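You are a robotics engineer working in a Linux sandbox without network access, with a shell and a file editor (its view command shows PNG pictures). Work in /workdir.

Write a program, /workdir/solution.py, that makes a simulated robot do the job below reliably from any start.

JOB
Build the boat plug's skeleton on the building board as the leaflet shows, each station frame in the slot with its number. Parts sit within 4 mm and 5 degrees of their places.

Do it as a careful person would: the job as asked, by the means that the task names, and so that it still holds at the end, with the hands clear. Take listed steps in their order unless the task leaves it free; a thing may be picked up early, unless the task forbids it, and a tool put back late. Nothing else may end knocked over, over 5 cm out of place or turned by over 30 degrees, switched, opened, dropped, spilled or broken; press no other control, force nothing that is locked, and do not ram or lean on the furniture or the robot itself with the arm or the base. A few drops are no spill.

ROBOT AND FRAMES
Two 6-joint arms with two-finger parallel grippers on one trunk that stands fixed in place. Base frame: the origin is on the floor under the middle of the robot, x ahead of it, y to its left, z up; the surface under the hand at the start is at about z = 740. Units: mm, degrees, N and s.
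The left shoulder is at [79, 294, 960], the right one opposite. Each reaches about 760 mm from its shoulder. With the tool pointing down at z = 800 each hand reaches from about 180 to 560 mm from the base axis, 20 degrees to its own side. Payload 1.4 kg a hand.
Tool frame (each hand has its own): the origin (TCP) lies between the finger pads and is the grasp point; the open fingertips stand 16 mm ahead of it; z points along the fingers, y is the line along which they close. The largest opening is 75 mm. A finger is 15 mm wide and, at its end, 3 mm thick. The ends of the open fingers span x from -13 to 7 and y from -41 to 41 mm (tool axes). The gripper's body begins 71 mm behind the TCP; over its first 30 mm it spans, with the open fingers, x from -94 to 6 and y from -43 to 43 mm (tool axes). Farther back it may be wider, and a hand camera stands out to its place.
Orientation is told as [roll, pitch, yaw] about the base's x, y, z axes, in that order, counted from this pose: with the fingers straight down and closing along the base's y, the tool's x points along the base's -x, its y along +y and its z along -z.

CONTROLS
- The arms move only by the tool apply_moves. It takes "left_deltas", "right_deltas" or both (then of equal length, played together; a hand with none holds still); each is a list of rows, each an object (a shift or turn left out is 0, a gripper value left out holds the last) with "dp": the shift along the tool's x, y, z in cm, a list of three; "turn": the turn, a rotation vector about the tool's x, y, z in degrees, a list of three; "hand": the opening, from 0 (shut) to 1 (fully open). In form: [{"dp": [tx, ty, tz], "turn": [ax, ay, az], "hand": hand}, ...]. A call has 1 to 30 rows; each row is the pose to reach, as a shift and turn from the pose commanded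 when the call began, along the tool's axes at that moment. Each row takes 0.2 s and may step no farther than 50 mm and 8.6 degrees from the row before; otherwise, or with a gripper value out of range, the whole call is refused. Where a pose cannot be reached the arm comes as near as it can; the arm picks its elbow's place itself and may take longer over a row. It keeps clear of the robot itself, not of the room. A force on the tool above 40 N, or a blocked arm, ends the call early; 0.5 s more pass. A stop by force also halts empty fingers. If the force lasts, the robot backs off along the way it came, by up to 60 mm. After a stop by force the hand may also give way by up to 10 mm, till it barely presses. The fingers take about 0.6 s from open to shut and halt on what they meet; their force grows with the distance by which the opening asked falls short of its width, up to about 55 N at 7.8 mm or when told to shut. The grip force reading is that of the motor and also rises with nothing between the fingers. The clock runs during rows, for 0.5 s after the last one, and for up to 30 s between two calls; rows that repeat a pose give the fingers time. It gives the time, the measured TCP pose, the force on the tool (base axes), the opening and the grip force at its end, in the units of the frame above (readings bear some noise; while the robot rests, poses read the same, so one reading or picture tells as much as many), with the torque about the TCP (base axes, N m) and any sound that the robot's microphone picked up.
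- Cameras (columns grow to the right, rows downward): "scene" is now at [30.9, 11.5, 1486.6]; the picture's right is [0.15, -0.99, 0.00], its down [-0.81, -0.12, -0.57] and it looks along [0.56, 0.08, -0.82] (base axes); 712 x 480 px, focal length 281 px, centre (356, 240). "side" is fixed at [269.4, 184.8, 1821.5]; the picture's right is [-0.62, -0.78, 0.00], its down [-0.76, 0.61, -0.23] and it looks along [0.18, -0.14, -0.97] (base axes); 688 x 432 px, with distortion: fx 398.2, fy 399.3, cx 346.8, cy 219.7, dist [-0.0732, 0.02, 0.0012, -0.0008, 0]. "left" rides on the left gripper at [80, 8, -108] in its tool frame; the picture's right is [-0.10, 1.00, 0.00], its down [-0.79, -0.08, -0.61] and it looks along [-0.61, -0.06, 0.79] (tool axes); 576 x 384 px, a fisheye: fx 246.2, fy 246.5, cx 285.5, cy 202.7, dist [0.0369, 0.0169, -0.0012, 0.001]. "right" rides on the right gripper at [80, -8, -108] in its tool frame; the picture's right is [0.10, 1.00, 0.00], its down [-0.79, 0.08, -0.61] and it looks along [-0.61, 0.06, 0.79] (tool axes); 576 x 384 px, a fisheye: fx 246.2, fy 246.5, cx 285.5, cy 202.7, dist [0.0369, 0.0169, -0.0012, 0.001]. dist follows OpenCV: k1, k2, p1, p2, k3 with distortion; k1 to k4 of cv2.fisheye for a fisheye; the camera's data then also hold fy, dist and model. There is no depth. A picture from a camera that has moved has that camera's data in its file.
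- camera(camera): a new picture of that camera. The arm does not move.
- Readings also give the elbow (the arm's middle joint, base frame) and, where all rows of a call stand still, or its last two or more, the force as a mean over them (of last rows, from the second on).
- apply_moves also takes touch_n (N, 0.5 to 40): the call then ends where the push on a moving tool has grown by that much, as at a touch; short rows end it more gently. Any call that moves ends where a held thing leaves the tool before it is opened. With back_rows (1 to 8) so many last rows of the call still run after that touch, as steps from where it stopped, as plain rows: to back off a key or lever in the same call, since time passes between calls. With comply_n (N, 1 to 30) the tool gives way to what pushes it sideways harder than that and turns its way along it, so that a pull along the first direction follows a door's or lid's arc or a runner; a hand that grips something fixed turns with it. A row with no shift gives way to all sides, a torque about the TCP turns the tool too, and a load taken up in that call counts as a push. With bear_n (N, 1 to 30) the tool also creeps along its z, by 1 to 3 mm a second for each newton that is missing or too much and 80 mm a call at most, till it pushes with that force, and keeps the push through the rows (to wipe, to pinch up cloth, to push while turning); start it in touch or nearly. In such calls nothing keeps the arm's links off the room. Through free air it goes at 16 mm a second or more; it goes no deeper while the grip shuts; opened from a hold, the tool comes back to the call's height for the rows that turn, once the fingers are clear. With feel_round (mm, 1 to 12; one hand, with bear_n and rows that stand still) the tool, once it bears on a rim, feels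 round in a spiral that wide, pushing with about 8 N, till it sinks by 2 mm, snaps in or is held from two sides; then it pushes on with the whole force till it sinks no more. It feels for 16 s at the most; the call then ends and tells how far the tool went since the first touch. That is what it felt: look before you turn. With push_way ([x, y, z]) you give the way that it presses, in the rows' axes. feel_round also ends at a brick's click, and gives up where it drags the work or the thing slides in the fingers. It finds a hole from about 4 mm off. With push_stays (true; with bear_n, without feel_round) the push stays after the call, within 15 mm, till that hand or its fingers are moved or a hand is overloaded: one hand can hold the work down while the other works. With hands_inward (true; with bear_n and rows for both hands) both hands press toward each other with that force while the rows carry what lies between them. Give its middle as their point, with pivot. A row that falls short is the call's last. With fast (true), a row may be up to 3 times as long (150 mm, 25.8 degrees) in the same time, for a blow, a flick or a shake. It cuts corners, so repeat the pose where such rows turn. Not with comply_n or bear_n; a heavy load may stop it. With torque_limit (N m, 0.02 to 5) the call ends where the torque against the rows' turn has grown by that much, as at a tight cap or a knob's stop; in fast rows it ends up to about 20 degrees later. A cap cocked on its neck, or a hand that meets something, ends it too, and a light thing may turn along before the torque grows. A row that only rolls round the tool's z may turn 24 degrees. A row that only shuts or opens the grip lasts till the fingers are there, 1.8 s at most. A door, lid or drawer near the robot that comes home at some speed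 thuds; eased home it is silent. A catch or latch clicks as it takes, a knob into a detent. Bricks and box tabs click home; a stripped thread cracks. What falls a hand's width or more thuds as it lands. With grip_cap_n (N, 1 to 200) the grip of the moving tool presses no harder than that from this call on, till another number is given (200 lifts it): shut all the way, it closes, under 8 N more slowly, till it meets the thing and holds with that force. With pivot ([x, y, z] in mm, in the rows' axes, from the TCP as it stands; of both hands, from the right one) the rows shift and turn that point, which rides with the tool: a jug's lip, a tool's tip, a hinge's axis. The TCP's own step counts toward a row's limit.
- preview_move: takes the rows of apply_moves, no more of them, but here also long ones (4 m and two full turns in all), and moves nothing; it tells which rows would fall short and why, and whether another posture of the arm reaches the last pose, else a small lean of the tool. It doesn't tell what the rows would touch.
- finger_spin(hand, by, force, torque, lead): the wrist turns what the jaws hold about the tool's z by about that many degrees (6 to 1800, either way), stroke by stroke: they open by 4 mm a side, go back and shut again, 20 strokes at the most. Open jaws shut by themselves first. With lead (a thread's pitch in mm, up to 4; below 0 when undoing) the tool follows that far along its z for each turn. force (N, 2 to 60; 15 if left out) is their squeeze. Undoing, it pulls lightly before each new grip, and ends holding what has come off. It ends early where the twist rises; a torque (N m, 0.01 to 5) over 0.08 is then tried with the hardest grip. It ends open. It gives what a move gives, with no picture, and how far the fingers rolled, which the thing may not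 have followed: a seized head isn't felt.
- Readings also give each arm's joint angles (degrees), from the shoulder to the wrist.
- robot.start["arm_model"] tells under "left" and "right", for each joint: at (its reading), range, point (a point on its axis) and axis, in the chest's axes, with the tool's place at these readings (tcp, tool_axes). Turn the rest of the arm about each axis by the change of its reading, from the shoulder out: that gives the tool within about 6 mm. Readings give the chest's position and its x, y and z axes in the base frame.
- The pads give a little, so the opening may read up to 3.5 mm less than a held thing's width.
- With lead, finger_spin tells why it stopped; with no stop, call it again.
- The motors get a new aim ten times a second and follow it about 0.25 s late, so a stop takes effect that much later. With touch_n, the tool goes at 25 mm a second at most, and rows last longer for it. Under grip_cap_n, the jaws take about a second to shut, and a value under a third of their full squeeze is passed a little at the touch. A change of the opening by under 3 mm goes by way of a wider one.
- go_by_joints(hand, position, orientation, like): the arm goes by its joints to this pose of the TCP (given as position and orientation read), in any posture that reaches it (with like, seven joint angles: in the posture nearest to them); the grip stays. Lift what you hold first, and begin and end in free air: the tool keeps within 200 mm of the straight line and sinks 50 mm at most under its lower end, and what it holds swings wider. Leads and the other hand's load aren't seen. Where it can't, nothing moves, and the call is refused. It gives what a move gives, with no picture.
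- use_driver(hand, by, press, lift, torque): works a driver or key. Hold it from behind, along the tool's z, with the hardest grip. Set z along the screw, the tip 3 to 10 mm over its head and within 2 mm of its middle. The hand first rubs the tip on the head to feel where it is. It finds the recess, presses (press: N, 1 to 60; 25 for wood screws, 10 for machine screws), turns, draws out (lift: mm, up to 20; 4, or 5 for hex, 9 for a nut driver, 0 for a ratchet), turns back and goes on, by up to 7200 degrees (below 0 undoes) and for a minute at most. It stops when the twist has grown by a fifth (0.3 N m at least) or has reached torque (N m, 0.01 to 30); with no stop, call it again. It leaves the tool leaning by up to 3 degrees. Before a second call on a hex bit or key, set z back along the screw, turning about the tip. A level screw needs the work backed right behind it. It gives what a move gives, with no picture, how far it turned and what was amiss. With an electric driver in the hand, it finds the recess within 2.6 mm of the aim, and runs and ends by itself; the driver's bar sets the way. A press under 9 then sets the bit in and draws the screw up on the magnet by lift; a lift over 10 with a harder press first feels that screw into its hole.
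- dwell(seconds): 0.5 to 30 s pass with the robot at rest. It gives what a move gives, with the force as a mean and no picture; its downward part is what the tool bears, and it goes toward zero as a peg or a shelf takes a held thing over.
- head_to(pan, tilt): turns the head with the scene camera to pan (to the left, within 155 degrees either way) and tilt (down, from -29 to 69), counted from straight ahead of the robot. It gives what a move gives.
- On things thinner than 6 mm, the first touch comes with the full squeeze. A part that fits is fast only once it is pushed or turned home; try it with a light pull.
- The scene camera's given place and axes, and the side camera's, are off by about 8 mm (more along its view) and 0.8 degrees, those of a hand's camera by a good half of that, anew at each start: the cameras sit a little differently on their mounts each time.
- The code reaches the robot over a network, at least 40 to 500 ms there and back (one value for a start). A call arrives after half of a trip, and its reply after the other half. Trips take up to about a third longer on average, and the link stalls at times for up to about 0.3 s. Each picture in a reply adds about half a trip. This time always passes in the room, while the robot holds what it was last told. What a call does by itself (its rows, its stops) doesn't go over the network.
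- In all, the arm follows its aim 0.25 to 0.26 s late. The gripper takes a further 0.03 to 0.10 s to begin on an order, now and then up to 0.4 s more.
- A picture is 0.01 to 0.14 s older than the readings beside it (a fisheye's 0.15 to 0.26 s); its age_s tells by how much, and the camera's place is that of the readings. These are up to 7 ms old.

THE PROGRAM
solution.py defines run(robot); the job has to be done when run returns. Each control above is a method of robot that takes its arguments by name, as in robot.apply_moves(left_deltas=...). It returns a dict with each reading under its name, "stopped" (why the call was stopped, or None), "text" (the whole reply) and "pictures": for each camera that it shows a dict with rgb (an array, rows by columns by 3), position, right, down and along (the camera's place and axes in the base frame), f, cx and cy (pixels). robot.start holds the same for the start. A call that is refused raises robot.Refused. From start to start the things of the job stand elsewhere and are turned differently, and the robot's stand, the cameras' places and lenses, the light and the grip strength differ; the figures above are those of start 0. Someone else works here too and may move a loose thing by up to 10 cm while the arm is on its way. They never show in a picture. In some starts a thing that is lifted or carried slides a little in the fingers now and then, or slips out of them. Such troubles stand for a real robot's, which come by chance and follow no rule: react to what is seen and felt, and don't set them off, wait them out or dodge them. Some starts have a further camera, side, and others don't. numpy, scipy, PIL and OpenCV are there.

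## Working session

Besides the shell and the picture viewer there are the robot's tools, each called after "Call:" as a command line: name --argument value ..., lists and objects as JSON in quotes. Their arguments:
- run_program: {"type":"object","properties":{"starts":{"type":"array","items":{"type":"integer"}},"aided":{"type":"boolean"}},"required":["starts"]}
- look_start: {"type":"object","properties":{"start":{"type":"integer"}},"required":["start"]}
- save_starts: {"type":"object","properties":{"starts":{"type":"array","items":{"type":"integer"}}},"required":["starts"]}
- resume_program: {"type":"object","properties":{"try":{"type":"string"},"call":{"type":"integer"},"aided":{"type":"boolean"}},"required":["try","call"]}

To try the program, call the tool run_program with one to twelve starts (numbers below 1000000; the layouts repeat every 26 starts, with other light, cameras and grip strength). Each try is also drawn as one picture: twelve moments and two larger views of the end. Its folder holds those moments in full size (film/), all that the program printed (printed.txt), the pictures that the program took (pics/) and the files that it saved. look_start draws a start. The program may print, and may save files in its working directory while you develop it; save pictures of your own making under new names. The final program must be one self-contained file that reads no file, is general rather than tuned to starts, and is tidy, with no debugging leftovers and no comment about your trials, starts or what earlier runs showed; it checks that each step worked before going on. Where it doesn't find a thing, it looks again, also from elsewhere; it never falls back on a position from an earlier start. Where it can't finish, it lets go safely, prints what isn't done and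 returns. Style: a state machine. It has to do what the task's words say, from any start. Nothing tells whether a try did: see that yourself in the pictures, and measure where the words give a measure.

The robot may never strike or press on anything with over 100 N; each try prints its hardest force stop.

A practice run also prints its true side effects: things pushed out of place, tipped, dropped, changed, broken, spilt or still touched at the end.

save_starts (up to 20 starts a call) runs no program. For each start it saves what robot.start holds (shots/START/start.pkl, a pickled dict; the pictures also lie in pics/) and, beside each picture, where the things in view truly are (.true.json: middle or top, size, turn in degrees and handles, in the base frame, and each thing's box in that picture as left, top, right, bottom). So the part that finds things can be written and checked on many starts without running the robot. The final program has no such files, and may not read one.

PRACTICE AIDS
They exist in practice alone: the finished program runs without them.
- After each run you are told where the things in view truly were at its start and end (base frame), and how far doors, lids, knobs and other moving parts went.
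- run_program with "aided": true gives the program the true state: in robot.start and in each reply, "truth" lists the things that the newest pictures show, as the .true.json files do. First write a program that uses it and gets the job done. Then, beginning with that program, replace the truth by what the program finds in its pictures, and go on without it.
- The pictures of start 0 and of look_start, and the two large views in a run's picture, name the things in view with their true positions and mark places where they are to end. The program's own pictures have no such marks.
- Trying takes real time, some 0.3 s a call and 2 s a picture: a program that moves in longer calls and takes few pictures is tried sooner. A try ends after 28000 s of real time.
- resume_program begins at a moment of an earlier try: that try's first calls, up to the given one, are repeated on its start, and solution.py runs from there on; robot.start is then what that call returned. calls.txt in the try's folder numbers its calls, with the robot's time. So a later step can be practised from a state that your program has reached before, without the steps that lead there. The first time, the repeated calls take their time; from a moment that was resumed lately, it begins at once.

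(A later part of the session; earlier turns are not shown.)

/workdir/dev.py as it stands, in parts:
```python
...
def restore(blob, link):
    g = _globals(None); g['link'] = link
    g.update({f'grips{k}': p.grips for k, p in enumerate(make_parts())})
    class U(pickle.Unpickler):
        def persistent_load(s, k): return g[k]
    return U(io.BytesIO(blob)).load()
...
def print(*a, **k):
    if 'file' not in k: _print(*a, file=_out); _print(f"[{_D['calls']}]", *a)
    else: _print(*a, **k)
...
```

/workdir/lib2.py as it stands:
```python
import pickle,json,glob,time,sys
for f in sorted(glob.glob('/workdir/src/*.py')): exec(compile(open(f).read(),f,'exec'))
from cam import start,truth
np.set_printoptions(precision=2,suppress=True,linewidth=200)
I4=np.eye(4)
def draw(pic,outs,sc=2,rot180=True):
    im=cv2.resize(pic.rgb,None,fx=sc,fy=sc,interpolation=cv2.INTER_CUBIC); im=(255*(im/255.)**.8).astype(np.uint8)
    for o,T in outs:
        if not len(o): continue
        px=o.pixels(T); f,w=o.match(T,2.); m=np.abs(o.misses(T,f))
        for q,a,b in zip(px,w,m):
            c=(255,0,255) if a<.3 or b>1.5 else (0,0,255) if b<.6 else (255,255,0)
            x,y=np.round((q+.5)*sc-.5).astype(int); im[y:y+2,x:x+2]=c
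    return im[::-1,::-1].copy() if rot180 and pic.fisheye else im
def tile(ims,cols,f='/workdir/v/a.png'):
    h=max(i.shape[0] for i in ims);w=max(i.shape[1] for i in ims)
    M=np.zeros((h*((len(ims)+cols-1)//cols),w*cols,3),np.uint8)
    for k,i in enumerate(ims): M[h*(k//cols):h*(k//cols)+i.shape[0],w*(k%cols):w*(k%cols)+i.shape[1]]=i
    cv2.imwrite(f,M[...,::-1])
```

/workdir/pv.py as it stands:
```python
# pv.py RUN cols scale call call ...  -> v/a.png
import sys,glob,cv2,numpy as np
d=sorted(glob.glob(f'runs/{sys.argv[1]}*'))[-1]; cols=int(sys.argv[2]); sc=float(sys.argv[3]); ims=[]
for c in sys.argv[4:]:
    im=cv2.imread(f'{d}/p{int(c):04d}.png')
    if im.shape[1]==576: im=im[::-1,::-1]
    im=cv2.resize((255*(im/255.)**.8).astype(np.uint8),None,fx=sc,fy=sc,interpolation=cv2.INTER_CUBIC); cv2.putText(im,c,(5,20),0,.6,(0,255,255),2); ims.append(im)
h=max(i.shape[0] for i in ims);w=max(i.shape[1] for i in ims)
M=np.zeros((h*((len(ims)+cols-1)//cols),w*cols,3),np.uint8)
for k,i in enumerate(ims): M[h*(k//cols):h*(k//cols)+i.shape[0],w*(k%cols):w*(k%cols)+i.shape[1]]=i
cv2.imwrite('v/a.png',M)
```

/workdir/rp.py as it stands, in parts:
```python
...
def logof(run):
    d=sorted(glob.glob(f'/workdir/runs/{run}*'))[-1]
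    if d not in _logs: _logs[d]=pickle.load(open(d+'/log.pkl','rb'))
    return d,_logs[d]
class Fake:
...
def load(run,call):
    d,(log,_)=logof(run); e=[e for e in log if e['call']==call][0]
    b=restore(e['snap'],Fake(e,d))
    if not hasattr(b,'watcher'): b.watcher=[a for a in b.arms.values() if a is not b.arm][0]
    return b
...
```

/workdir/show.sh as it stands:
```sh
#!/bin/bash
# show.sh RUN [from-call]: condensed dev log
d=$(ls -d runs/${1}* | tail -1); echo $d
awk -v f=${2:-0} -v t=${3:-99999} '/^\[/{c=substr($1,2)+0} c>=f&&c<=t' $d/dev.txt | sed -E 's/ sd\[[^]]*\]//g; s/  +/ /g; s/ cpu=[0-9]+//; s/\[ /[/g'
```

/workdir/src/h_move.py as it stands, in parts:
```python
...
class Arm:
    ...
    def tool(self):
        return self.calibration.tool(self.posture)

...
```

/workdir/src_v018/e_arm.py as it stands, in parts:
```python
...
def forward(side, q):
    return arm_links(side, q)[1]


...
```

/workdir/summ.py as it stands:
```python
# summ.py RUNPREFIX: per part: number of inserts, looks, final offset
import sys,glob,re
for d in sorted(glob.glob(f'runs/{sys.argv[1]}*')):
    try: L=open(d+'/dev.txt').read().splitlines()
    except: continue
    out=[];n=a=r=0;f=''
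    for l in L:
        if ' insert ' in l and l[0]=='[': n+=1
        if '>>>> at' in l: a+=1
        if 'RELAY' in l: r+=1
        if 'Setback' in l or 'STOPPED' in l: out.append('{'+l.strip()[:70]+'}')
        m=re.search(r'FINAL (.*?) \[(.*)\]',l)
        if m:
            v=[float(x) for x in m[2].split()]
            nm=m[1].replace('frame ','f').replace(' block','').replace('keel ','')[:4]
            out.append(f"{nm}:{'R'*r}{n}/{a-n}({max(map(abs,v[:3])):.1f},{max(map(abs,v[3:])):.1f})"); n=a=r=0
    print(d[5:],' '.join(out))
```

Call:
run_program --starts '[0,1,3,5,7,9,10,13,14,15,16,17]' --aided true

```text
start 0: the program ran to its end; ended at 541 s after 278 calls; force stops 0; side effects: none; picture: runs/019_start0/film.png
truly, at the start (base frame, mm): first station frame middle [540.0, -345.0, 782.0], turned -90.0 degrees; second station frame middle [540.0, 295.0, 786.0], turned -90.0 degrees; third station frame middle [540.0, -395.0, 789.0], turned -90.0 degrees; fourth station frame middle [540.0, 395.0, 789.0], turned -90.0 degrees; fifth station frame middle [540.0, -295.0, 788.0], turned -90.0 degrees; sixth station frame middle [540.0, 345.0, 784.0], turned -90.0 degrees; stern block middle [371.0, 304.0, 773.0], turned 173.0 degrees; bow block middle [279.0, -297.0, 773.0], turned -154.0 degrees; curved stringer middle [369.0, 0.0, 747.0], turned -90.0 degrees; curved stringer middle [305.0, -2.0, 747.0], turned -91.0 degrees; keel fin middle [366.0, -382.0, 767.0], turned -58.0 degrees; rudder middle [441.0, 438.0, 761.0], turned -173.0 degrees; keel batten middle [427.0, 29.0, 760.0], turned 93.0 degrees
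truly, at the end (base frame, mm): first station frame middle [540.0, 135.0, 791.0], turned -90.0 degrees; second station frame middle [540.0, 81.0, 795.0], turned -90.0 degrees; third station frame middle [608.0, -226.0, 770.0], turned -24.0 degrees; fourth station frame middle [540.0, 395.0, 789.0], turned -90.0 degrees; fifth station frame middle [540.0, -297.0, 788.0], turned -91.0 degrees; sixth station frame middle [540.0, 345.0, 784.0], turned -90.0 degrees; stern block middle [540.0, 183.0, 791.0], turned -90.0 degrees; bow block middle [540.0, -193.0, 791.0], turned -91.0 degrees; curved stringer middle [369.0, 0.0, 747.0], turned -90.0 degrees; curved stringer middle [305.0, -2.0, 747.0], turned -91.0 degrees; keel fin middle [366.0, -382.0, 767.0], turned -58.0 degrees; rudder middle [441.0, 438.0, 761.0], turned -173.0 degrees; keel batten middle [427.0, 29.0, 760.0], turned 93.0 degrees
[166] Setback: the right arm stopped short (stopped in row 1 (right hand): the held thing left the tool; the commanded pose is now the measured one).
[187] Setback: the frame 3 is not where it was.
[220] Setback: the frame 3 is not to be seen.
[252] Setback: the frame 3 is not to be seen.
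[273] Setback: the frame 3 is not where it was.
[278] Not in place: frame 3, frame 4, frame 5, frame 6, stringer, stringer, keel batten, rudder, fin.
[278] calls 278 pics 86 real 587

start 1: the program ran to its end; ended at 990 s after 493 calls; force stops 0; side effects: none; picture: runs/019_start1/film.png
truly, at the start (base frame, mm): first station frame middle [540.0, -345.0, 782.0], turned -90.0 degrees; second station frame middle [540.0, 295.0, 786.0], turned -90.0 degrees; third station frame middle [540.0, -395.0, 789.0], turned -90.0 degrees; fourth station frame middle [540.0, 395.0, 789.0], turned -90.0 degrees; fifth station frame middle [540.0, -295.0, 788.0], turned -90.0 degrees; sixth station frame middle [540.0, 345.0, 784.0], turned -90.0 degrees; stern block middle [322.0, 215.0, 773.0], turned 75.0 degrees; bow block middle [312.0, -419.0, 773.0], turned -26.0 degrees; curved stringer middle [369.0, 0.0, 747.0], turned -90.0 degrees; curved stringer middle [308.0, -2.0, 747.0], turned -91.0 degrees; keel fin middle [417.0, -362.0, 767.0], turned -56.0 degrees; rudder middle [762.0, 334.0, 761.0], turned 30.0 degrees; keel batten middle [424.0, 22.0, 760.0], turned -91.0 degrees
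truly, at the end (base frame, mm): first station frame middle [540.0, 135.0, 791.0], turned -90.0 degrees; second station frame middle [540.0, 81.0, 795.0], turned -90.0 degrees; third station frame middle [540.0, 27.0, 798.0], turned -90.0 degrees; fourth station frame middle [540.0, -27.0, 798.0], turned -89.0 degrees; fifth station frame middle [540.0, -81.0, 797.0], turned -90.0 degrees; sixth station frame middle [540.0, -135.0, 793.0], turned -90.0 degrees; stern block middle [540.0, 183.0, 791.0], turned -90.0 degrees; bow block middle [540.0, -193.0, 792.0], turned -89.0 degrees; curved stringer middle [497.0, 0.0, 806.0], turned 93.0 degrees; curved stringer middle [582.0, 0.0, 806.0], turned -93.0 degrees; keel fin middle [540.0, -5.0, 866.0], turned -90.0 degrees; rudder middle [540.0, 142.0, 846.0], turned -90.0 degrees; keel batten middle [540.0, 0.0, 831.0], turned -90.0 degrees
[235] Setback: the frame 5 cannot be carried there as it is held.
[493] The skeleton is built.
[493] calls 493 pics 147 real 1201

start 3: the program ran to its end; ended at 159 s after 86 calls; force stops 0; side effects: none; picture: runs/019_start3/film.png
truly, at the start (base frame, mm): first station frame middle [440.0, -345.0, 782.0], turned -90.0 degrees; second station frame middle [440.0, 295.0, 786.0], turned -90.0 degrees; third station frame middle [440.0, -395.0, 789.0], turned -90.0 degrees; fourth station frame middle [440.0, 395.0, 789.0], turned -90.0 degrees; fifth station frame middle [440.0, -295.0, 788.0], turned -90.0 degrees; sixth station frame middle [440.0, 345.0, 784.0], turned -90.0 degrees; stern block middle [279.0, 439.0, 773.0], turned 83.0 degrees; bow block middle [218.0, -337.0, 773.0], turned -169.0 degrees; curved stringer middle [282.0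, -3.0, 747.0], turned -92.0 degrees; curved stringer middle [203.0, -24.0, 747.0], turned -89.0 degrees; keel fin middle [312.0, -415.0, 767.0], turned -70.0 degrees; rudder middle [203.0, 176.0, 761.0], turned -154.0 degrees; keel batten middle [333.0, -52.0, 760.0], turned -91.0 degrees; leaflet middle [657.0, 46.0, 873.0], turned -85.0 degrees
truly, at the end (base frame, mm): first station frame middle [440.0, -345.0, 782.0], turned -90.0 degrees; second station frame middle [440.0, 295.0, 786.0], turned -90.0 degrees; third station frame middle [440.0, -395.0, 789.0], turned -90.0 degrees; fourth station frame middle [440.0, 395.0, 789.0], turned -90.0 degrees; fifth station frame middle [440.0, -295.0, 788.0], turned -90.0 degrees; sixth station frame middle [440.0, 345.0, 784.0], turned -90.0 degrees; stern block middle [279.0, 439.0, 773.0], turned 83.0 degrees; bow block middle [210.0, -348.0, 773.0], turned -138.0 degrees; curved stringer middle [282.0, -3.0, 747.0], turned -92.0 degrees; curved stringer middle [203.0, -24.0, 747.0], turned -89.0 degrees; keel fin middle [312.0, -415.0, 767.0], turned -70.0 degrees; rudder middle [203.0, 176.0, 761.0], turned -154.0 degrees; keel batten middle [333.0, -52.0, 760.0], turned -91.0 degrees
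[42] Setback: the right arm stopped short (stopped in row 9 (right hand): the held thing left the tool; the commanded pose is now the measured one).
[52] Setback: the fingers missed the bow block.
[62] Setback: the fingers missed the bow block.
[72] Setback: the fingers missed the bow block.
[82] Setback: the fingers missed the bow block.
[86] Not in place: bow block, stern block, frame 1, frame 2, frame 3, frame 4, frame 5, frame 6, stringer, stringer, keel batten, rudder, fin.
[86] calls 86 pics 20 real 161

start 5: the program ran to its end; ended at 857 s after 419 calls; force stops 0; side effects: none; picture: runs/019_start5/film.png
truly, at the start (base frame, mm): first station frame middle [490.0, -345.0, 782.0], turned -90.0 degrees; second station frame middle [490.0, 295.0, 786.0], turned -90.0 degrees; third station frame middle [490.0, -395.0, 789.0], turned -90.0 degrees; fourth station frame middle [490.0, 395.0, 789.0], turned -90.0 degrees; fifth station frame middle [490.0, -295.0, 788.0], turned -90.0 degrees; sixth station frame middle [490.0, 345.0, 784.0], turned -90.0 degrees; stern block middle [360.0, 203.0, 773.0], turned -95.0 degrees; bow block middle [280.0, -345.0, 773.0], turned -23.0 degrees; curved stringer middle [319.0, 0.0, 747.0], turned -90.0 degrees; curved stringer middle [263.0, -21.0, 747.0], turned -89.0 degrees; keel fin middle [322.0, -243.0, 767.0], turned -72.0 degrees; rudder middle [297.0, 418.0, 761.0], turned 67.0 degrees; keel batten middle [366.0, -52.0, 760.0], turned -89.0 degrees; leaflet middle [732.0, 103.0, 873.0], turned -91.0 degrees
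truly, at the end (base frame, mm): first station frame middle [490.0, 135.0, 791.0], turned -90.0 degrees; second station frame middle [490.0, 81.0, 795.0], turned -90.0 degrees; third station frame middle [490.0, 27.0, 798.0], turned -90.0 degrees; fourth station frame middle [490.0, -27.0, 798.0], turned -90.0 degrees; fifth station frame middle [490.0, -81.0, 797.0], turned -90.0 degrees; sixth station frame middle [490.0, -135.0, 793.0], turned -90.0 degrees; stern block middle [490.0, 183.0, 791.0], turned -90.0 degrees; bow block middle [490.0, -193.0, 791.0], turned -90.0 degrees; curved stringer middle [448.0, 0.0, 806.0], turned 93.0 degrees; curved stringer middle [532.0, 1.0, 806.0], turned -93.0 degrees; keel fin middle [490.0, -4.0, 866.0], turned -89.0 degrees; rudder middle [489.0, 145.0, 846.0], turned -90.0 degrees; keel batten middle [490.0, 2.0, 831.0], turned -90.0 degrees
[419] The skeleton is built.
[419] calls 419 pics 137 real 1101

start 7: the program ran to its end; ended at 1237 s after 563 calls; force stops 0; side effects: none; picture: runs/019_start7/film.png
truly, at the start (base frame, mm): first station frame middle [490.0, -345.0, 782.0], turned -90.0 degrees; second station frame middle [490.0, 295.0, 786.0], turned -90.0 degrees; third station frame middle [490.0, -395.0, 789.0], turned -90.0 degrees; fourth station frame middle [490.0, 395.0, 789.0], turned -90.0 degrees; fifth station frame middle [490.0, -295.0, 788.0], turned -90.0 degrees; sixth station frame middle [490.0, 345.0, 784.0], turned -90.0 degrees; stern block middle [584.0, 214.0, 773.0], turned -7.0 degrees; bow block middle [359.0, -248.0, 773.0], turned -36.0 degrees; curved stringer middle [321.0, 2.0, 747.0], turned -90.0 degrees; curved stringer middle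 [267.0, -83.0, 747.0], turned -89.0 degrees; keel fin middle [342.0, -348.0, 767.0], turned -84.0 degrees; rudder middle [348.0, 316.0, 761.0], turned -160.0 degrees; keel batten middle [380.0, 17.0, 760.0], turned 93.0 degrees
truly, at the end (base frame, mm): first station frame middle [490.0, 136.0, 791.0], turned -90.0 degrees; second station frame middle [490.0, 82.0, 795.0], turned -90.0 degrees; third station frame middle [490.0, 27.0, 798.0], turned -90.0 degrees; fourth station frame middle [490.0, -27.0, 798.0], turned -90.0 degrees; fifth station frame middle [490.0, -81.0, 797.0], turned -90.0 degrees; sixth station frame middle [490.0, -135.0, 793.0], turned -90.0 degrees; stern block middle [490.0, 183.0, 791.0], turned -90.0 degrees; bow block middle [490.0, -193.0, 791.0], turned -90.0 degrees; curved stringer middle [447.0, 1.0, 806.0], turned 93.0 degrees; curved stringer middle [533.0, 1.0, 806.0], turned -93.0 degrees; keel fin middle [490.0, -5.0, 866.0], turned -90.0 degrees; rudder middle [490.0, 142.0, 846.0], turned -90.0 degrees; keel batten middle [490.0, 0.0, 831.0], turned -90.0 degrees
[276] Setback: the stringer is not where it was.
[364] Setback: the rudder sits badly.
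[454] Setback: the fin sits badly.
[515] Setback: the fin does not go in.
[554] Setback: the fin sits badly.
[563] Not in place: fin.
[563] calls 563 pics 184 real 1521

start 9: the program ran to its end; ended at 818 s after 419 calls; force stops 0; side effects: none; picture: runs/019_start9/film.png
truly, at the start (base frame, mm): first station frame middle [540.0, -345.0, 782.0], turned -90.0 degrees; second station frame middle [540.0, 295.0, 786.0], turned -90.0 degrees; third station frame middle [540.0, -395.0, 789.0], turned -90.0 degrees; fourth station frame middle [540.0, 395.0, 789.0], turned -90.0 degrees; fifth station frame middle [540.0, -295.0, 788.0], turned -90.0 degrees; sixth station frame middle [540.0, 345.0, 784.0], turned -90.0 degrees; stern block middle [364.0, 447.0, 773.0], turned -117.0 degrees; bow block middle [295.0, -337.0, 773.0], turned -157.0 degrees; curved stringer middle [369.0, 0.0, 747.0], turned -90.0 degrees; curved stringer middle [322.0, 0.0, 747.0], turned -90.0 degrees; keel fin middle [424.0, -306.0, 767.0], turned -70.0 degrees; rudder middle [442.0, 352.0, 761.0], turned -163.0 degrees; keel batten middle [429.0, -62.0, 760.0], turned -94.0 degrees
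truly, at the end (base frame, mm): first station frame middle [540.0, 135.0, 791.0], turned -90.0 degrees; second station frame middle [540.0, 81.0, 795.0], turned -90.0 degrees; third station frame middle [540.0, 27.0, 798.0], turned -90.0 degrees; fourth station frame middle [540.0, -27.0, 798.0], turned -90.0 degrees; fifth station frame middle [540.0, -81.0, 797.0], turned -90.0 degrees; sixth station frame middle [540.0, -135.0, 793.0], turned -90.0 degrees; stern block middle [540.0, 183.0, 791.0], turned -90.0 degrees; bow block middle [540.0, -193.0, 791.0], turned -90.0 degrees; curved stringer middle [583.0, 2.0, 806.0], turned -93.0 degrees; curved stringer middle [497.0, -1.0, 806.0], turned 93.0 degrees; keel fin middle [541.0, -5.0, 866.0], turned -90.0 degrees; rudder middle [541.0, 143.0, 846.0], turned -90.0 degrees; keel batten middle [540.0, 0.0, 831.0], turned -90.0 degrees
[419] The skeleton is built.
[419] calls 419 pics 130 real 1035

start 10: the program ran to its end; ended at 888 s after 466 calls; force stops 0; side effects: none; picture: runs/019_start10/film.png
truly, at the start (base frame, mm): first station frame middle [540.0, -395.0, 782.0], turned -90.0 degrees; second station frame middle [540.0, 245.0, 786.0], turned -90.0 degrees; third station frame middle [540.0, -445.0, 789.0], turned -90.0 degrees; fourth station frame middle [540.0, 345.0, 789.0], turned -90.0 degrees; fifth station frame middle [540.0, -345.0, 788.0], turned -90.0 degrees; sixth station frame middle [540.0, 295.0, 784.0], turned -90.0 degrees; stern block middle [435.0, 436.0, 773.0], turned 102.0 degrees; bow block middle [382.0, -298.0, 773.0], turned -104.0 degrees; curved stringer middle [357.0, -46.0, 747.0], turned -91.0 degrees; curved stringer middle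 [286.0, -223.0, 747.0], turned 91.0 degrees; keel fin middle [351.0, -414.0, 767.0], turned -75.0 degrees; rudder middle [284.0, 285.0, 761.0], turned -95.0 degrees; keel batten middle [423.0, -26.0, 760.0], turned -94.0 degrees
truly, at the end (base frame, mm): first station frame middle [540.0, 85.0, 791.0], turned -90.0 degrees; second station frame middle [540.0, 31.0, 795.0], turned -90.0 degrees; third station frame middle [540.0, -23.0, 798.0], turned -90.0 degrees; fourth station frame middle [540.0, -77.0, 798.0], turned -90.0 degrees; fifth station frame middle [540.0, -130.0, 797.0], turned -90.0 degrees; sixth station frame middle [540.0, -184.0, 793.0], turned -90.0 degrees; stern block middle [540.0, 133.0, 791.0], turned -90.0 degrees; bow block middle [540.0, -243.0, 791.0], turned -90.0 degrees; curved stringer middle [583.0, -51.0, 806.0], turned -93.0 degrees; curved stringer middle [497.0, -50.0, 806.0], turned 93.0 degrees; keel fin middle [541.0, -55.0, 866.0], turned -90.0 degrees; rudder middle [541.0, 92.0, 846.0], turned -90.0 degrees; keel batten middle [541.0, -50.0, 831.0], turned -90.0 degrees
[466] The skeleton is built.
[466] calls 466 pics 150 real 1183

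start 13: the program ran to its end; ended at 911 s after 435 calls; force stops 0; side effects: none; picture: runs/019_start13/film.png
truly, at the start (base frame, mm): first station frame middle [490.0, -345.0, 782.0], turned -90.0 degrees; second station frame middle [490.0, 295.0, 786.0], turned -90.0 degrees; third station frame middle [490.0, -395.0, 789.0], turned -90.0 degrees; fourth station frame middle [490.0, 395.0, 789.0], turned -90.0 degrees; fifth station frame middle [490.0, -295.0, 788.0], turned -90.0 degrees; sixth station frame middle [490.0, 345.0, 784.0], turned -90.0 degrees; stern block middle [364.0, 384.0, 773.0], turned 163.0 degrees; bow block middle [272.0, -311.0, 773.0], turned 59.0 degrees; curved stringer middle [319.0, 0.0, 747.0], turned -90.0 degrees; curved stringer middle [253.0, 33.0, 747.0], turned -92.0 degrees; keel fin middle [366.0, -370.0, 767.0], turned -87.0 degrees; rudder middle [269.0, 398.0, 761.0], turned 170.0 degrees; keel batten middle [371.0, -67.0, 760.0], turned -91.0 degrees
truly, at the end (base frame, mm): first station frame middle [490.0, 135.0, 791.0], turned -90.0 degrees; second station frame middle [490.0, 81.0, 795.0], turned -90.0 degrees; third station frame middle [490.0, 27.0, 798.0], turned -90.0 degrees; fourth station frame middle [490.0, -26.0, 798.0], turned -90.0 degrees; fifth station frame middle [490.0, -81.0, 797.0], turned -90.0 degrees; sixth station frame middle [490.0, -135.0, 793.0], turned -90.0 degrees; stern block middle [490.0, 183.0, 791.0], turned -90.0 degrees; bow block middle [490.0, -193.0, 791.0], turned -90.0 degrees; curved stringer middle [448.0, -3.0, 806.0], turned 93.0 degrees; curved stringer middle [533.0, -2.0, 806.0], turned -93.0 degrees; keel fin middle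 [491.0, -6.0, 866.0], turned -90.0 degrees; rudder middle [491.0, 142.0, 846.0], turned -90.0 degrees; keel batten middle [491.0, -1.0, 831.0], turned -90.0 degrees
[334] Setback: the right arm stopped short (stopped in row 9 (right hand): the held thing left the tool; the commanded pose is now the measured one).
[435] The skeleton is built.
[435] calls 435 pics 132 real 1112

start 14: the program ran to its end; ended at 916 s after 492 calls; force stops 0; side effects: none; picture: runs/019_start14/film.png
truly, at the start (base frame, mm): first station frame middle [540.0, -445.0, 782.0], turned -90.0 degrees; second station frame middle [540.0, 195.0, 786.0], turned -90.0 degrees; third station frame middle [540.0, -495.0, 789.0], turned -90.0 degrees; fourth station frame middle [540.0, 295.0, 789.0], turned -90.0 degrees; fifth station frame middle [540.0, -395.0, 788.0], turned -90.0 degrees; sixth station frame middle [540.0, 245.0, 784.0], turned -90.0 degrees; stern block middle [386.0, 300.0, 773.0], turned -76.0 degrees; bow block middle [323.0, -446.0, 773.0], turned -69.0 degrees; curved stringer middle [386.0, -89.0, 747.0], turned -88.0 degrees; curved stringer middle [305.0, -69.0, 747.0], turned -93.0 degrees; keel fin middle [356.0, -346.0, 767.0], turned -117.0 degrees; rudder middle [412.0, 230.0, 761.0], turned -122.0 degrees; keel batten middle [440.0, -74.0, 760.0], turned -91.0 degrees
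truly, at the end (base frame, mm): first station frame middle [540.0, 35.0, 791.0], turned -90.0 degrees; second station frame middle [540.0, -19.0, 795.0], turned -90.0 degrees; third station frame middle [540.0, -73.0, 798.0], turned -90.0 degrees; fourth station frame middle [540.0, -127.0, 798.0], turned -90.0 degrees; fifth station frame middle [540.0, -180.0, 797.0], turned -90.0 degrees; sixth station frame middle [540.0, -235.0, 793.0], turned -90.0 degrees; stern block middle [540.0, 83.0, 791.0], turned -90.0 degrees; bow block middle [540.0, -292.0, 791.0], turned -90.0 degrees; curved stringer middle [498.0, -102.0, 806.0], turned 93.0 degrees; curved stringer middle [583.0, -101.0, 806.0], turned -93.0 degrees; keel fin middle [540.0, -105.0, 866.0], turned -91.0 degrees; rudder middle [539.0, 42.0, 846.0], turned -90.0 degrees; keel batten middle [540.0, -100.0, 831.0], turned -90.0 degrees
[44] Setback: the bow block is not where it was.
[412] Setback: the rudder sits badly.
[429] Setback: the fingers missed the rudder.
[492] The skeleton is built.
[492] calls 492 pics 142 real 1124

start 15: the program ran to its end; ended at 1026 s after 458 calls; force stops 0; side effects: none; picture: runs/019_start15/film.png
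truly, at the start (base frame, mm): first station frame middle [540.0, -395.0, 782.0], turned -90.0 degrees; second station frame middle [540.0, 245.0, 786.0], turned -90.0 degrees; third station frame middle [540.0, -445.0, 789.0], turned -90.0 degrees; fourth station frame middle [540.0, 345.0, 789.0], turned -90.0 degrees; fifth station frame middle [540.0, -345.0, 788.0], turned -90.0 degrees; sixth station frame middle [540.0, 295.0, 784.0], turned -90.0 degrees; stern block middle [381.0, 211.0, 773.0], turned 74.0 degrees; bow block middle [347.0, -309.0, 773.0], turned 139.0 degrees; curved stringer middle [369.0, -50.0, 747.0], turned -90.0 degrees; curved stringer middle [313.0, -60.0, 747.0], turned -93.0 degrees; keel fin middle [371.0, -436.0, 767.0], turned -79.0 degrees; rudder middle [369.0, 366.0, 761.0], turned 145.0 degrees; keel batten middle [418.0, -64.0, 760.0], turned -88.0 degrees
truly, at the end (base frame, mm): first station frame middle [540.0, 85.0, 791.0], turned -90.0 degrees; second station frame middle [540.0, 31.0, 795.0], turned -90.0 degrees; third station frame middle [540.0, -23.0, 798.0], turned -90.0 degrees; fourth station frame middle [540.0, -77.0, 798.0], turned -90.0 degrees; fifth station frame middle [540.0, -131.0, 797.0], turned -90.0 degrees; sixth station frame middle [540.0, -185.0, 793.0], turned -90.0 degrees; stern block middle [540.0, 133.0, 791.0], turned -90.0 degrees; bow block middle [540.0, -244.0, 792.0], turned -90.0 degrees; curved stringer middle [498.0, -52.0, 806.0], turned 93.0 degrees; curved stringer middle [582.0, -52.0, 806.0], turned -93.0 degrees; keel fin middle [540.0, -58.0, 866.0], turned -89.0 degrees; rudder middle [541.0, 90.0, 846.0], turned -90.0 degrees; keel batten middle [541.0, -52.0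, 831.0], turned -90.0 degrees
[458] The skeleton is built.
[458] calls 458 pics 139 real 1238

start 16: the program ran to its end; ended at 852 s after 433 calls; force stops 0; side effects: none; picture: runs/019_start16/film.png
truly, at the start (base frame, mm): first station frame middle [490.0, -345.0, 782.0], turned -90.0 degrees; second station frame middle [490.0, 295.0, 786.0], turned -90.0 degrees; third station frame middle [490.0, -395.0, 789.0], turned -90.0 degrees; fourth station frame middle [490.0, 395.0, 789.0], turned -90.0 degrees; fifth station frame middle [490.0, -295.0, 788.0], turned -90.0 degrees; sixth station frame middle [490.0, 345.0, 784.0], turned -90.0 degrees; stern block middle [452.0, 490.0, 773.0], turned 69.0 degrees; bow block middle [265.0, -214.0, 773.0], turned -177.0 degrees; curved stringer middle [332.0, -28.0, 747.0], turned -91.0 degrees; curved stringer middle [270.0, 51.0, 747.0], turned 91.0 degrees; keel fin middle [348.0, -387.0, 767.0], turned -121.0 degrees; rudder middle [547.0, 486.0, 761.0], turned -45.0 degrees; keel batten middle [376.0, 34.0, 760.0], turned -90.0 degrees; leaflet middle [719.0, 105.0, 873.0], turned -84.0 degrees
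truly, at the end (base frame, mm): first station frame middle [490.0, 135.0, 791.0], turned -90.0 degrees; second station frame middle [490.0, 81.0, 795.0], turned -90.0 degrees; third station frame middle [490.0, 27.0, 798.0], turned -90.0 degrees; fourth station frame middle [490.0, -27.0, 798.0], turned -90.0 degrees; fifth station frame middle [490.0, -81.0, 797.0], turned -90.0 degrees; sixth station frame middle [490.0, -135.0, 793.0], turned -90.0 degrees; stern block middle [490.0, 183.0, 791.0], turned -90.0 degrees; bow block middle [490.0, -193.0, 791.0], turned -90.0 degrees; curved stringer middle [532.0, -3.0, 806.0], turned -93.0 degrees; curved stringer middle [448.0, 0.0, 806.0], turned 93.0 degrees; keel fin middle [490.0, -4.0, 866.0], turned -91.0 degrees; rudder middle [491.0, 144.0, 846.0], turned -90.0 degrees; keel batten middle [490.0, 0.0, 831.0], turned -90.0 degrees
[433] The skeleton is built.
[433] calls 433 pics 136 real 1083

start 17: the program ran to its end; ended at 331 s after 148 calls; force stops 5, the hardest at 90 N; side effects: none; picture: runs/019_start17/film.png
truly, at the start (base frame, mm): first station frame middle [490.0, -345.0, 782.0], turned -90.0 degrees; second station frame middle [490.0, 295.0, 786.0], turned -90.0 degrees; third station frame middle [490.0, -395.0, 789.0], turned -90.0 degrees; fourth station frame middle [490.0, 395.0, 789.0], turned -90.0 degrees; fifth station frame middle [490.0, -295.0, 788.0], turned -90.0 degrees; sixth station frame middle [490.0, 345.0, 784.0], turned -90.0 degrees; stern block middle [298.0, 286.0, 773.0], turned 12.0 degrees; bow block middle [277.0, -407.0, 773.0], turned -166.0 degrees; curved stringer middle [319.0, 0.0, 747.0], turned -90.0 degrees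; curved stringer middle [266.0, 6.0, 747.0], turned -92.0 degrees; keel fin middle [299.0, -311.0, 767.0], turned -100.0 degrees; rudder middle [431.0, 428.0, 761.0], turned 13.0 degrees; keel batten middle [376.0, 48.0, 760.0], turned -93.0 degrees
truly, at the end (base frame, mm): first station frame middle [490.0, 135.0, 791.0], turned -90.0 degrees; second station frame middle [280.0, 404.0, 777.0], turned -90.0 degrees; third station frame middle [490.0, -395.0, 789.0], turned -90.0 degrees; fourth station frame middle [490.0, 395.0, 789.0], turned -90.0 degrees; fifth station frame middle [490.0, -295.0, 788.0], turned -90.0 degrees; sixth station frame middle [490.0, 345.0, 784.0], turned -90.0 degrees; stern block middle [490.0, 183.0, 791.0], turned -90.0 degrees; bow block middle [490.0, -193.0, 791.0], turned -90.0 degrees; curved stringer middle [319.0, 0.0, 747.0], turned -90.0 degrees; curved stringer middle [266.0, 6.0, 747.0], turned -92.0 degrees; keel fin middle [299.0, -311.0, 767.0], turned -100.0 degrees; rudder middle [431.0, 428.0, 761.0], turned 13.0 degrees; keel batten middle [376.0, 48.0, 760.0], turned -93.0 degrees
[129] Setback: the board is not to be seen.
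[130] Setback: the right arm stopped short (stopped in row 3 (left hand): the arm was blocked; the commanded pose is now the measured one).
[131] Setback: the right arm stopped short (stopped in row 3 (left hand): the force on the tool passed its limit at 46 N (the readings are from after the stop); the commanded pose is now the measured one).
[132] Setback: the right arm stopped short (stopped in row 3 (left hand): the force on the tool passed its limit at 74 N (the readings are from after the stop); the commanded pose is now the measured one).
[133] Setback: the right arm stopped short (stopped in row 2 (left hand): the force on the tool passed its limit at 40 N (the readings are from after the stop); the commanded pose is now the measured one).
[138] Setback: the left arm stopped short (stopped in row 5 (left hand): the force on the tool passed its limit at 40 N (the readings are from after the stop); the commanded pose is now the measured one).
[148] Not in place: frame 2, frame 3, frame 4, frame 5, frame 6, stringer, stringer, keel batten, rudder, fin.
[148] calls 148 pics 42 real 390
```

```bash
cd /workdir; cp -r src src_v019
python3 summ.py 019 | cut -c1-420; ./show.sh 019_start17 112 133 | cut -c1-210
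```

```text
019_start0 bow:1/1(0.7,0.1) ster:1/1(0.4,0.3) f1:R1/1(0.4,1.0) f2:1/2(0.8,0.4) {STOPPED stopped in row 1 (right hand): the held thing left the tool; t} {Setback: the right arm stopped short (stopped in row 1 (right hand): t} {Setback: the frame 3 is not where it was.} {Setback: the frame 3 is not to be seen.} {Setback: the frame 3 is not to be seen.} {Setback: the frame 3 is not where it was.}
019_start1 bow:1/1(0.7,0.5) ster:R1/1(0.5,0.3) f1:R1/1(0.4,0.6) f2:1/2(0.6,0.3) f3:1/1(0.4,0.0) f4:1/1(0.1,0.2) {Setback: the frame 5 cannot be carried there as it is held.} f5:1/2(0.5,0.4) f6:R1/1(0.7,0.8) stri:1/1(1.1,0.8) stri:2/6(0.6,0.1) batt:1/3(1.3,0.3) rudd:1/1(0.8,0.3) fin:R1/1(0.2,0.6)
019_start10 bow:1/1(0.6,0.3) ster:R1/1(0.4,0.5) f1:2/3(0.6,0.3) f2:1/1(0.7,0.4) f3:1/1(0.7,0.2) f4:2/3(0.4,0.2) f5:1/2(0.6,0.3) f6:R2/3(0.5,0.4) stri:1/1(0.1,0.6) stri:1/2(0.8,0.2) batt:1/2(0.9,0.4) rudd:1/2(2.6,1.9) fin:2/3(1.0,0.4)
019_start13 bow:R1/1(0.7,0.2) ster:1/1(0.8,1.3) f1:1/1(1.0,0.2) f2:1/1(0.2,0.1) f3:1/1(0.5,0.2) f4:1/2(0.4,0.3) f5:1/1(0.3,0.3) f6:1/1(0.6,0.4) stri:1/3(0.5,0.8) stri:1/2(0.7,0.2) {STOPPED stopped in row 9 (right hand): the held thing left the tool; t} {Setback: the right arm stopped short (stopped in row 9 (right hand): t} batt:1/3(0.7,0.7) rudd:1/2(3.1,0.2) fin:1/2(2.8,2.1)
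019_start14 {Setback: the bow block is not where it was.} bow:1/1(0.4,0.2) ster:1/1(0.3,0.2) f1:1/2(0.5,0.3) f2:1/1(0.5,0.4) f3:1/2(0.3,0.1) f4:R1/1(0.4,0.3) f5:1/1(1.0,1.1) f6:R1/1(0.4,0.5) stri:1/2(0.2,0.1) stri:1/2(0.6,0.1) batt:1/3(1.8,0.3) {Setback: the rudder sits badly.} {Setback: the fingers missed the rudder.} rudd:2/2(2.3,1.6) fin:1/1(1.0,0.3)
019_start15 bow:R1/1(0.6,0.5) ster:R1/1(0.4,0.2) f1:1/1(0.5,0.2) f2:1/1(0.5,0.4) f3:1/1(0.5,0.3) f4:1/1(0.2,0.5) f5:1/1(0.7,0.7) f6:R1/1(0.7,0.5) stri:1/1(1.1,0.2) stri:1/2(0.6,0.1) batt:2/7(0.7,0.1) rudd:1/2(2.9,0.6) fin:1/1(2.6,0.2)
019_start16 bow:1/1(0.3,0.2) ster:R1/1(0.3,0.4) f1:1/1(0.7,1.0) f2:1/2(0.7,0.3) f3:1/1(0.5,0.4) f4:1/2(0.7,0.2) f5:1/2(0.5,0.6) f6:1/1(0.4,0.8) stri:1/2(0.8,0.5) stri:1/2(0.9,0.4) batt:2/6(1.0,0.1) rudd:1/1(0.7,0.2) fin:1/1(2.5,0.7)
019_start17 bow:1/1(0.4,0.3) ster:1/1(1.0,0.9) f1:1/2(0.9,0.6) {STOPPED stopped in row 8 (left hand): the force on the tool passed its} {Setback: the board is not to be seen.} {STOPPED stopped in row 3 (left hand): the arm was blocked; the command} {Setback: the right arm stopped short (stopped in row 3 (left hand): th} {STOPPED stopped in row 3 (left hand): the force on the tool passed its} {Setback: the right arm s
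019_start3 {STOPPED stopped in row 9 (right hand): the held thing left the tool; t} {Setback: the right arm stopped short (stopped in row 9 (right hand): t} {Setback: the fingers missed the bow block.} {Setback: the fingers missed the bow block.} {Setback: the fingers missed the bow block.} {Setback: the fingers missed the bow block.}
019_start5 bow:1/1(0.4,0.5) ster:1/1(0.5,1.1) f1:1/1(0.9,0.5) f2:1/2(0.6,0.6) f3:1/2(0.5,0.2) f4:1/2(0.2,0.2) f5:1/1(0.6,0.3) f6:1/1(0.5,0.6) stri:1/1(0.9,0.6) stri:1/2(1.0,0.4) batt:1/3(0.3,0.3) rudd:1/1(1.6,0.8) fin:3/5(1.5,0.9)
019_start7 bow:1/1(0.7,0.4) ster:1/1(1.8,1.0) f1:1/2(1.5,0.9) f2:1/1(0.6,0.5) f3:1/1(1.0,0.5) f4:1/1(0.2,0.7) f5:1/1(1.1,0.5) f6:1/1(1.4,0.6) stri:1/1(0.7,1.6) {Setback: the stringer is not where it was.} stri:1/2(0.7,0.9) batt:1/2(0.9,0.3) {Setback: the rudder sits badly.} rudd:2/3(1.5,0.8) {Setback: the fin sits badly.} {Setback: the fin does not go in.} {Setback: the fin sits badly.}
019_start9 bow:1/1(0.5,0.5) ster:1/1(0.5,0.1) f1:2/3(0.4,0.1) f2:1/1(0.4,0.4) f3:1/1(0.2,0.1) f4:1/2(0.2,0.3) f5:1/1(0.4,0.2) f6:1/1(0.8,1.4) stri:1/3(1.8,0.6) stri:1/1(0.9,0.5) batt:1/1(0.3,0.1) rudd:2/3(1.0,1.3) fin:1/1(0.6,0.1)
runs/019_start17
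[113] t=250 grasp frame 2 real=286
 settle left dq [-0.06 -0.14 -0.05 -0.1 -0.1 0.02] d [1.1 0.12 1.06] F [-3.1, 1.1, 0.3]
 p118 load 0.68/237 [0.09 0.1 0.05 0.71 0. -0.22]
 TRUTH second s est-true [-0.5 1. 0.1] tilt 1 0.7 yaw -0.1 w 11.6
[118] t=261 carry frame 2 real=299
[119] t=266 watch frame 2 real=305
 outlook [511 -127 884][15 -28 13]
[121] t=274 align frame 2 real=317
 p122 board 0.82/1124 [4.72 -1.56 3.55 -0.3 -0.75 0.1 ]
 p122 load 0.57/220 [-0. 0.32 -0.02 -0.05 -0.02 -0.32]
 TRUTH second s est-true [-1. -0.7 0.1] tilt 3 1.4 yaw -0.9 w 11.6
 p123 board 0.89/587 [-1.41 1.83 -0.79 0.15 0.2 0.05]
 p123 side 0.89/113 [3.63 0.05 -1.07 -0.07 -3.64 0.43] TRUTH second s est-true [0.3 -0.6 -1. ] tilt 3 2.5 yaw -0.5
 >>>> at [-3.11 1.76 20.73 0.65 -2.47 -0.53] F [2.9, -1.9, -1.0]
 settle left dq [-0.01 0.22 0.03 -0.22 -0.05 -0.1 ] d [0.25 -0.11 -1.94] F [-0.4, -0.2, 0.4]
[124] t=279 insert frame 2 real=328
 p126 board 0.85/1115 [4.07 -2.25 0.31 0.01 0.31 0.02]
 p126 load 0.62/231 [-0.05 -0.36 0.02 -0.33 0.06 0.1 ]
 TRUTH second s est-true [-0. -0.2 -0.9] tilt 0 0.7 yaw 0.0 w 11.6
 p127 board 0.89/583 [-0.12 0.17 -0.11 -0. 0.01 0. ]
 p127 side 0.78/125 [-0.21 -0.06 0.4 -0.03 0.58 0.11] TRUTH second s est-true [0.1 -0.2 -0.5] tilt 0 0.6 yaw 0.1
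 >>>> at [-5.01 1.43 18.26 -0.56 0.19 0.13] F [5.1, -1.8, 5.1]
 STOPPED stopped in row 8 (left hand): the force on the tool passed its limit at 90 N (the readings are from after the stop); the commanded pose is now the measured one
 p129 board 0.18/1395 [-14.77 -1.2 -6.16 0.59 1.97 -0.63]
Setback: the board is not to be seen.
[129] t=288 recover frame 2 real=346
 STOPPED stopped in row 3 (left hand): the arm was blocked; the commanded pose is now the measured one
Setback: the right arm stopped short (stopped in row 3 (left hand): the arm was blocked; the commanded pose is now the measured one).
[130] t=291 recover frame 2 real=349
 STOPPED stopped in row 3 (left hand): the force on the tool passed its limit at 46 N (the readings are from after the stop); the commanded pose is now the measured one
Setback: the right arm stopped short (stopped in row 3 (left hand): the force on the tool passed its limit at 46 N (the readings are from after the stop); the commanded pose is now the measured one).
[131] t=293 recover frame 2 real=351
 STOPPED stopped in row 3 (left hand): the force on the tool passed its limit at 74 N (the readings are from after the stop); the commanded pose is now the measured one
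Setback: the right arm stopped short (stopped in row 3 (left hand): the force on the tool passed its limit at 74 N (the readings are from after the stop); the commanded pose is now the measured one).
[132] t=296 recover frame 2 real=354
 STOPPED stopped in row 2 (left hand): the force on the tool passed its limit at 40 N (the readings are from after the stop); the commanded pose is now the measured one
Setback: the right arm stopped short (stopped in row 2 (left hand): the force on the tool passed its limit at 40 N (the readings are from after the stop); the commanded pose is now the measured one).
[133] t=297 recover frame 2 real=356
 STOPPED stopped in row 5 (left hand): the force on the tool passed its limit at 40 N (the readings are from after the stop); the commanded pose is now the measured one
Setback: the left arm stopped short (stopped in row 5 (left hand): the force on the tool passed its limit at 40 N (the readings are from after the stop); the commanded pose is now the measured one).
```

```bash
cd /workdir; sed -n '120,140p' runs/019_start17/calls.txt | cut -c1-200; python3 pv.py 019_start17 3 0.8 122 125 126 129 2>&1 | tail -1; ls runs/019_start17/p01[2-3]*.png
```

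```text
120 271.6 s apply_moves
121 273.7 s apply_moves
122 274.0 s camera
123 274.8 s camera
124 279.0 s apply_moves
125 282.9 s apply_moves
126 283.3 s camera
127 284.0 s camera
128 288.0 s apply_moves
129 288.4 s camera
130 290.9 s apply_moves
131 292.9 s apply_moves
132 295.6 s apply_moves
133 296.8 s apply_moves
134 298.3 s apply_moves
135 302.9 s apply_moves
136 304.0 s apply_moves
137 305.1 s go_by_joints
138 307.2 s apply_moves
139 309.1 s apply_moves
140 312.3 s apply_moves
AttributeError: 'NoneType' object has no attribute 'shape'
runs/019_start17/p0122.png
runs/019_start17/p0123.png
runs/019_start17/p0126.png
runs/019_start17/p0127.png
runs/019_start17/p0129.png
```

```bash
cd /workdir; python3 pv.py 019_start17 2 1.1 126 129; cat > t18.py <<'E'
exec(open('rp.py').read())
run='019_start17'
for c in (122,126,129):
    b=load(run,c); r=b.link.readings
    print(c,r['left_position'],r['left_orientation'],r['left_ft_force'],r['left_moment'],r['left_joint angles']); print('   aim',b.arm.aim,'post',b.arm.posture, forward(1,b.arm.aim)[:3,3], 'true',b.arm.tool[:3,3])
    print('   ',[ (t['centre'],t['tilt']) for t in b.link.e['truth'] if 'second' in t['name']])
d,(log,snaps)=logof(run)
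b=restore(snaps[124,'insert'],Fake([e for e in log if e['call']==126][0],d)); print('aim at insert',b.arm.aim,forward(1,b.arm.aim)[:3,3])
E
python3 t18.py; ls runs/019_start17; grep -l "passed its limit\|blocked" runs/*/dev.txt
```

```text
122 [485.8, 72.4, 835.7] [-4.3, -3.6, -0.7] [2.9, -1.9, -1.0] [-0.01, 0.0, 0.0] [25.1, 60.2, 0.0, 46.8, 68.0, 87.6, 24.4]
   aim [24.9  59.78 46.51 68.07 87.32 24.62] post [25.13 60.2  46.63 68.12 87.57 24.4 ] [487.92  72.64 839.76] true [483.69  84.05 835.06]
    [([485.0, 83.0, 816.0], 3)]
126 [489.6, 71.8, 832.0] [-5.1, -1.1, -0.4] [5.1, -1.8, 5.1] [0.05, 0.12, -0.01] [24.4, 65.7, 0.0, 37.2, 74.0, 85.8, 24.1]
   aim [24.46 65.75 37.12 74.09 85.93 24.21] post [24.43 65.68 37.25 73.98 85.79 24.09] [489.6  71.8 832. ] true [485.08  83.74 829.56]
    [([485.0, 83.0, 813.0], 0)]
129 [492.4, 77.4, 765.6] [-4.5, 4.3, -0.1] [-5.4, 3.5, 22.2] [0.24, -0.61, -0.12] [23.2, 85.0, 0.0, 14.6, 82.6, 84.2, 23.2]
   aim [23.22 85.38 13.76 83.04 84.17 23.18] post [23.22 85.38 13.76 83.04 84.17 23.18] [492.35  77.42 765.6 ] true [489.22  88.22 765.78]
    [([494.0, 83.0, 799.0], 8)]
aim at insert [24.41 66.43 35.46 75.04 85.93 24.15] [490.96  71.75 833.38]
calls.txt
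dev.txt
film
film.png
log.pkl
p0008.png
p0010.png
p0013.png
p0015.png
p0017.png
p0019.png
p0025.png
p0027.png
p0029.png
p0031.png
p0033.png
p0037.png
p0041.png
p0046.png
p0049.png
p0052.png
p0056.png
p0060.png
p0063.png
p0068.png
p0071.png
p0074.png
p0078.png
p0081.png
p0084.png
p0089.png
p0094.png
p0095.png
p0098.png
p0099.png
p0101.png
p0102.png
p0105.png
p0111.png
p0113.png
p0118.png
p0122.png
p0123.png
p0126.png
p0127.png
p0129.png
p0142.png
pics
printed.txt
solution.py
runs/019_start17/dev.txt
```

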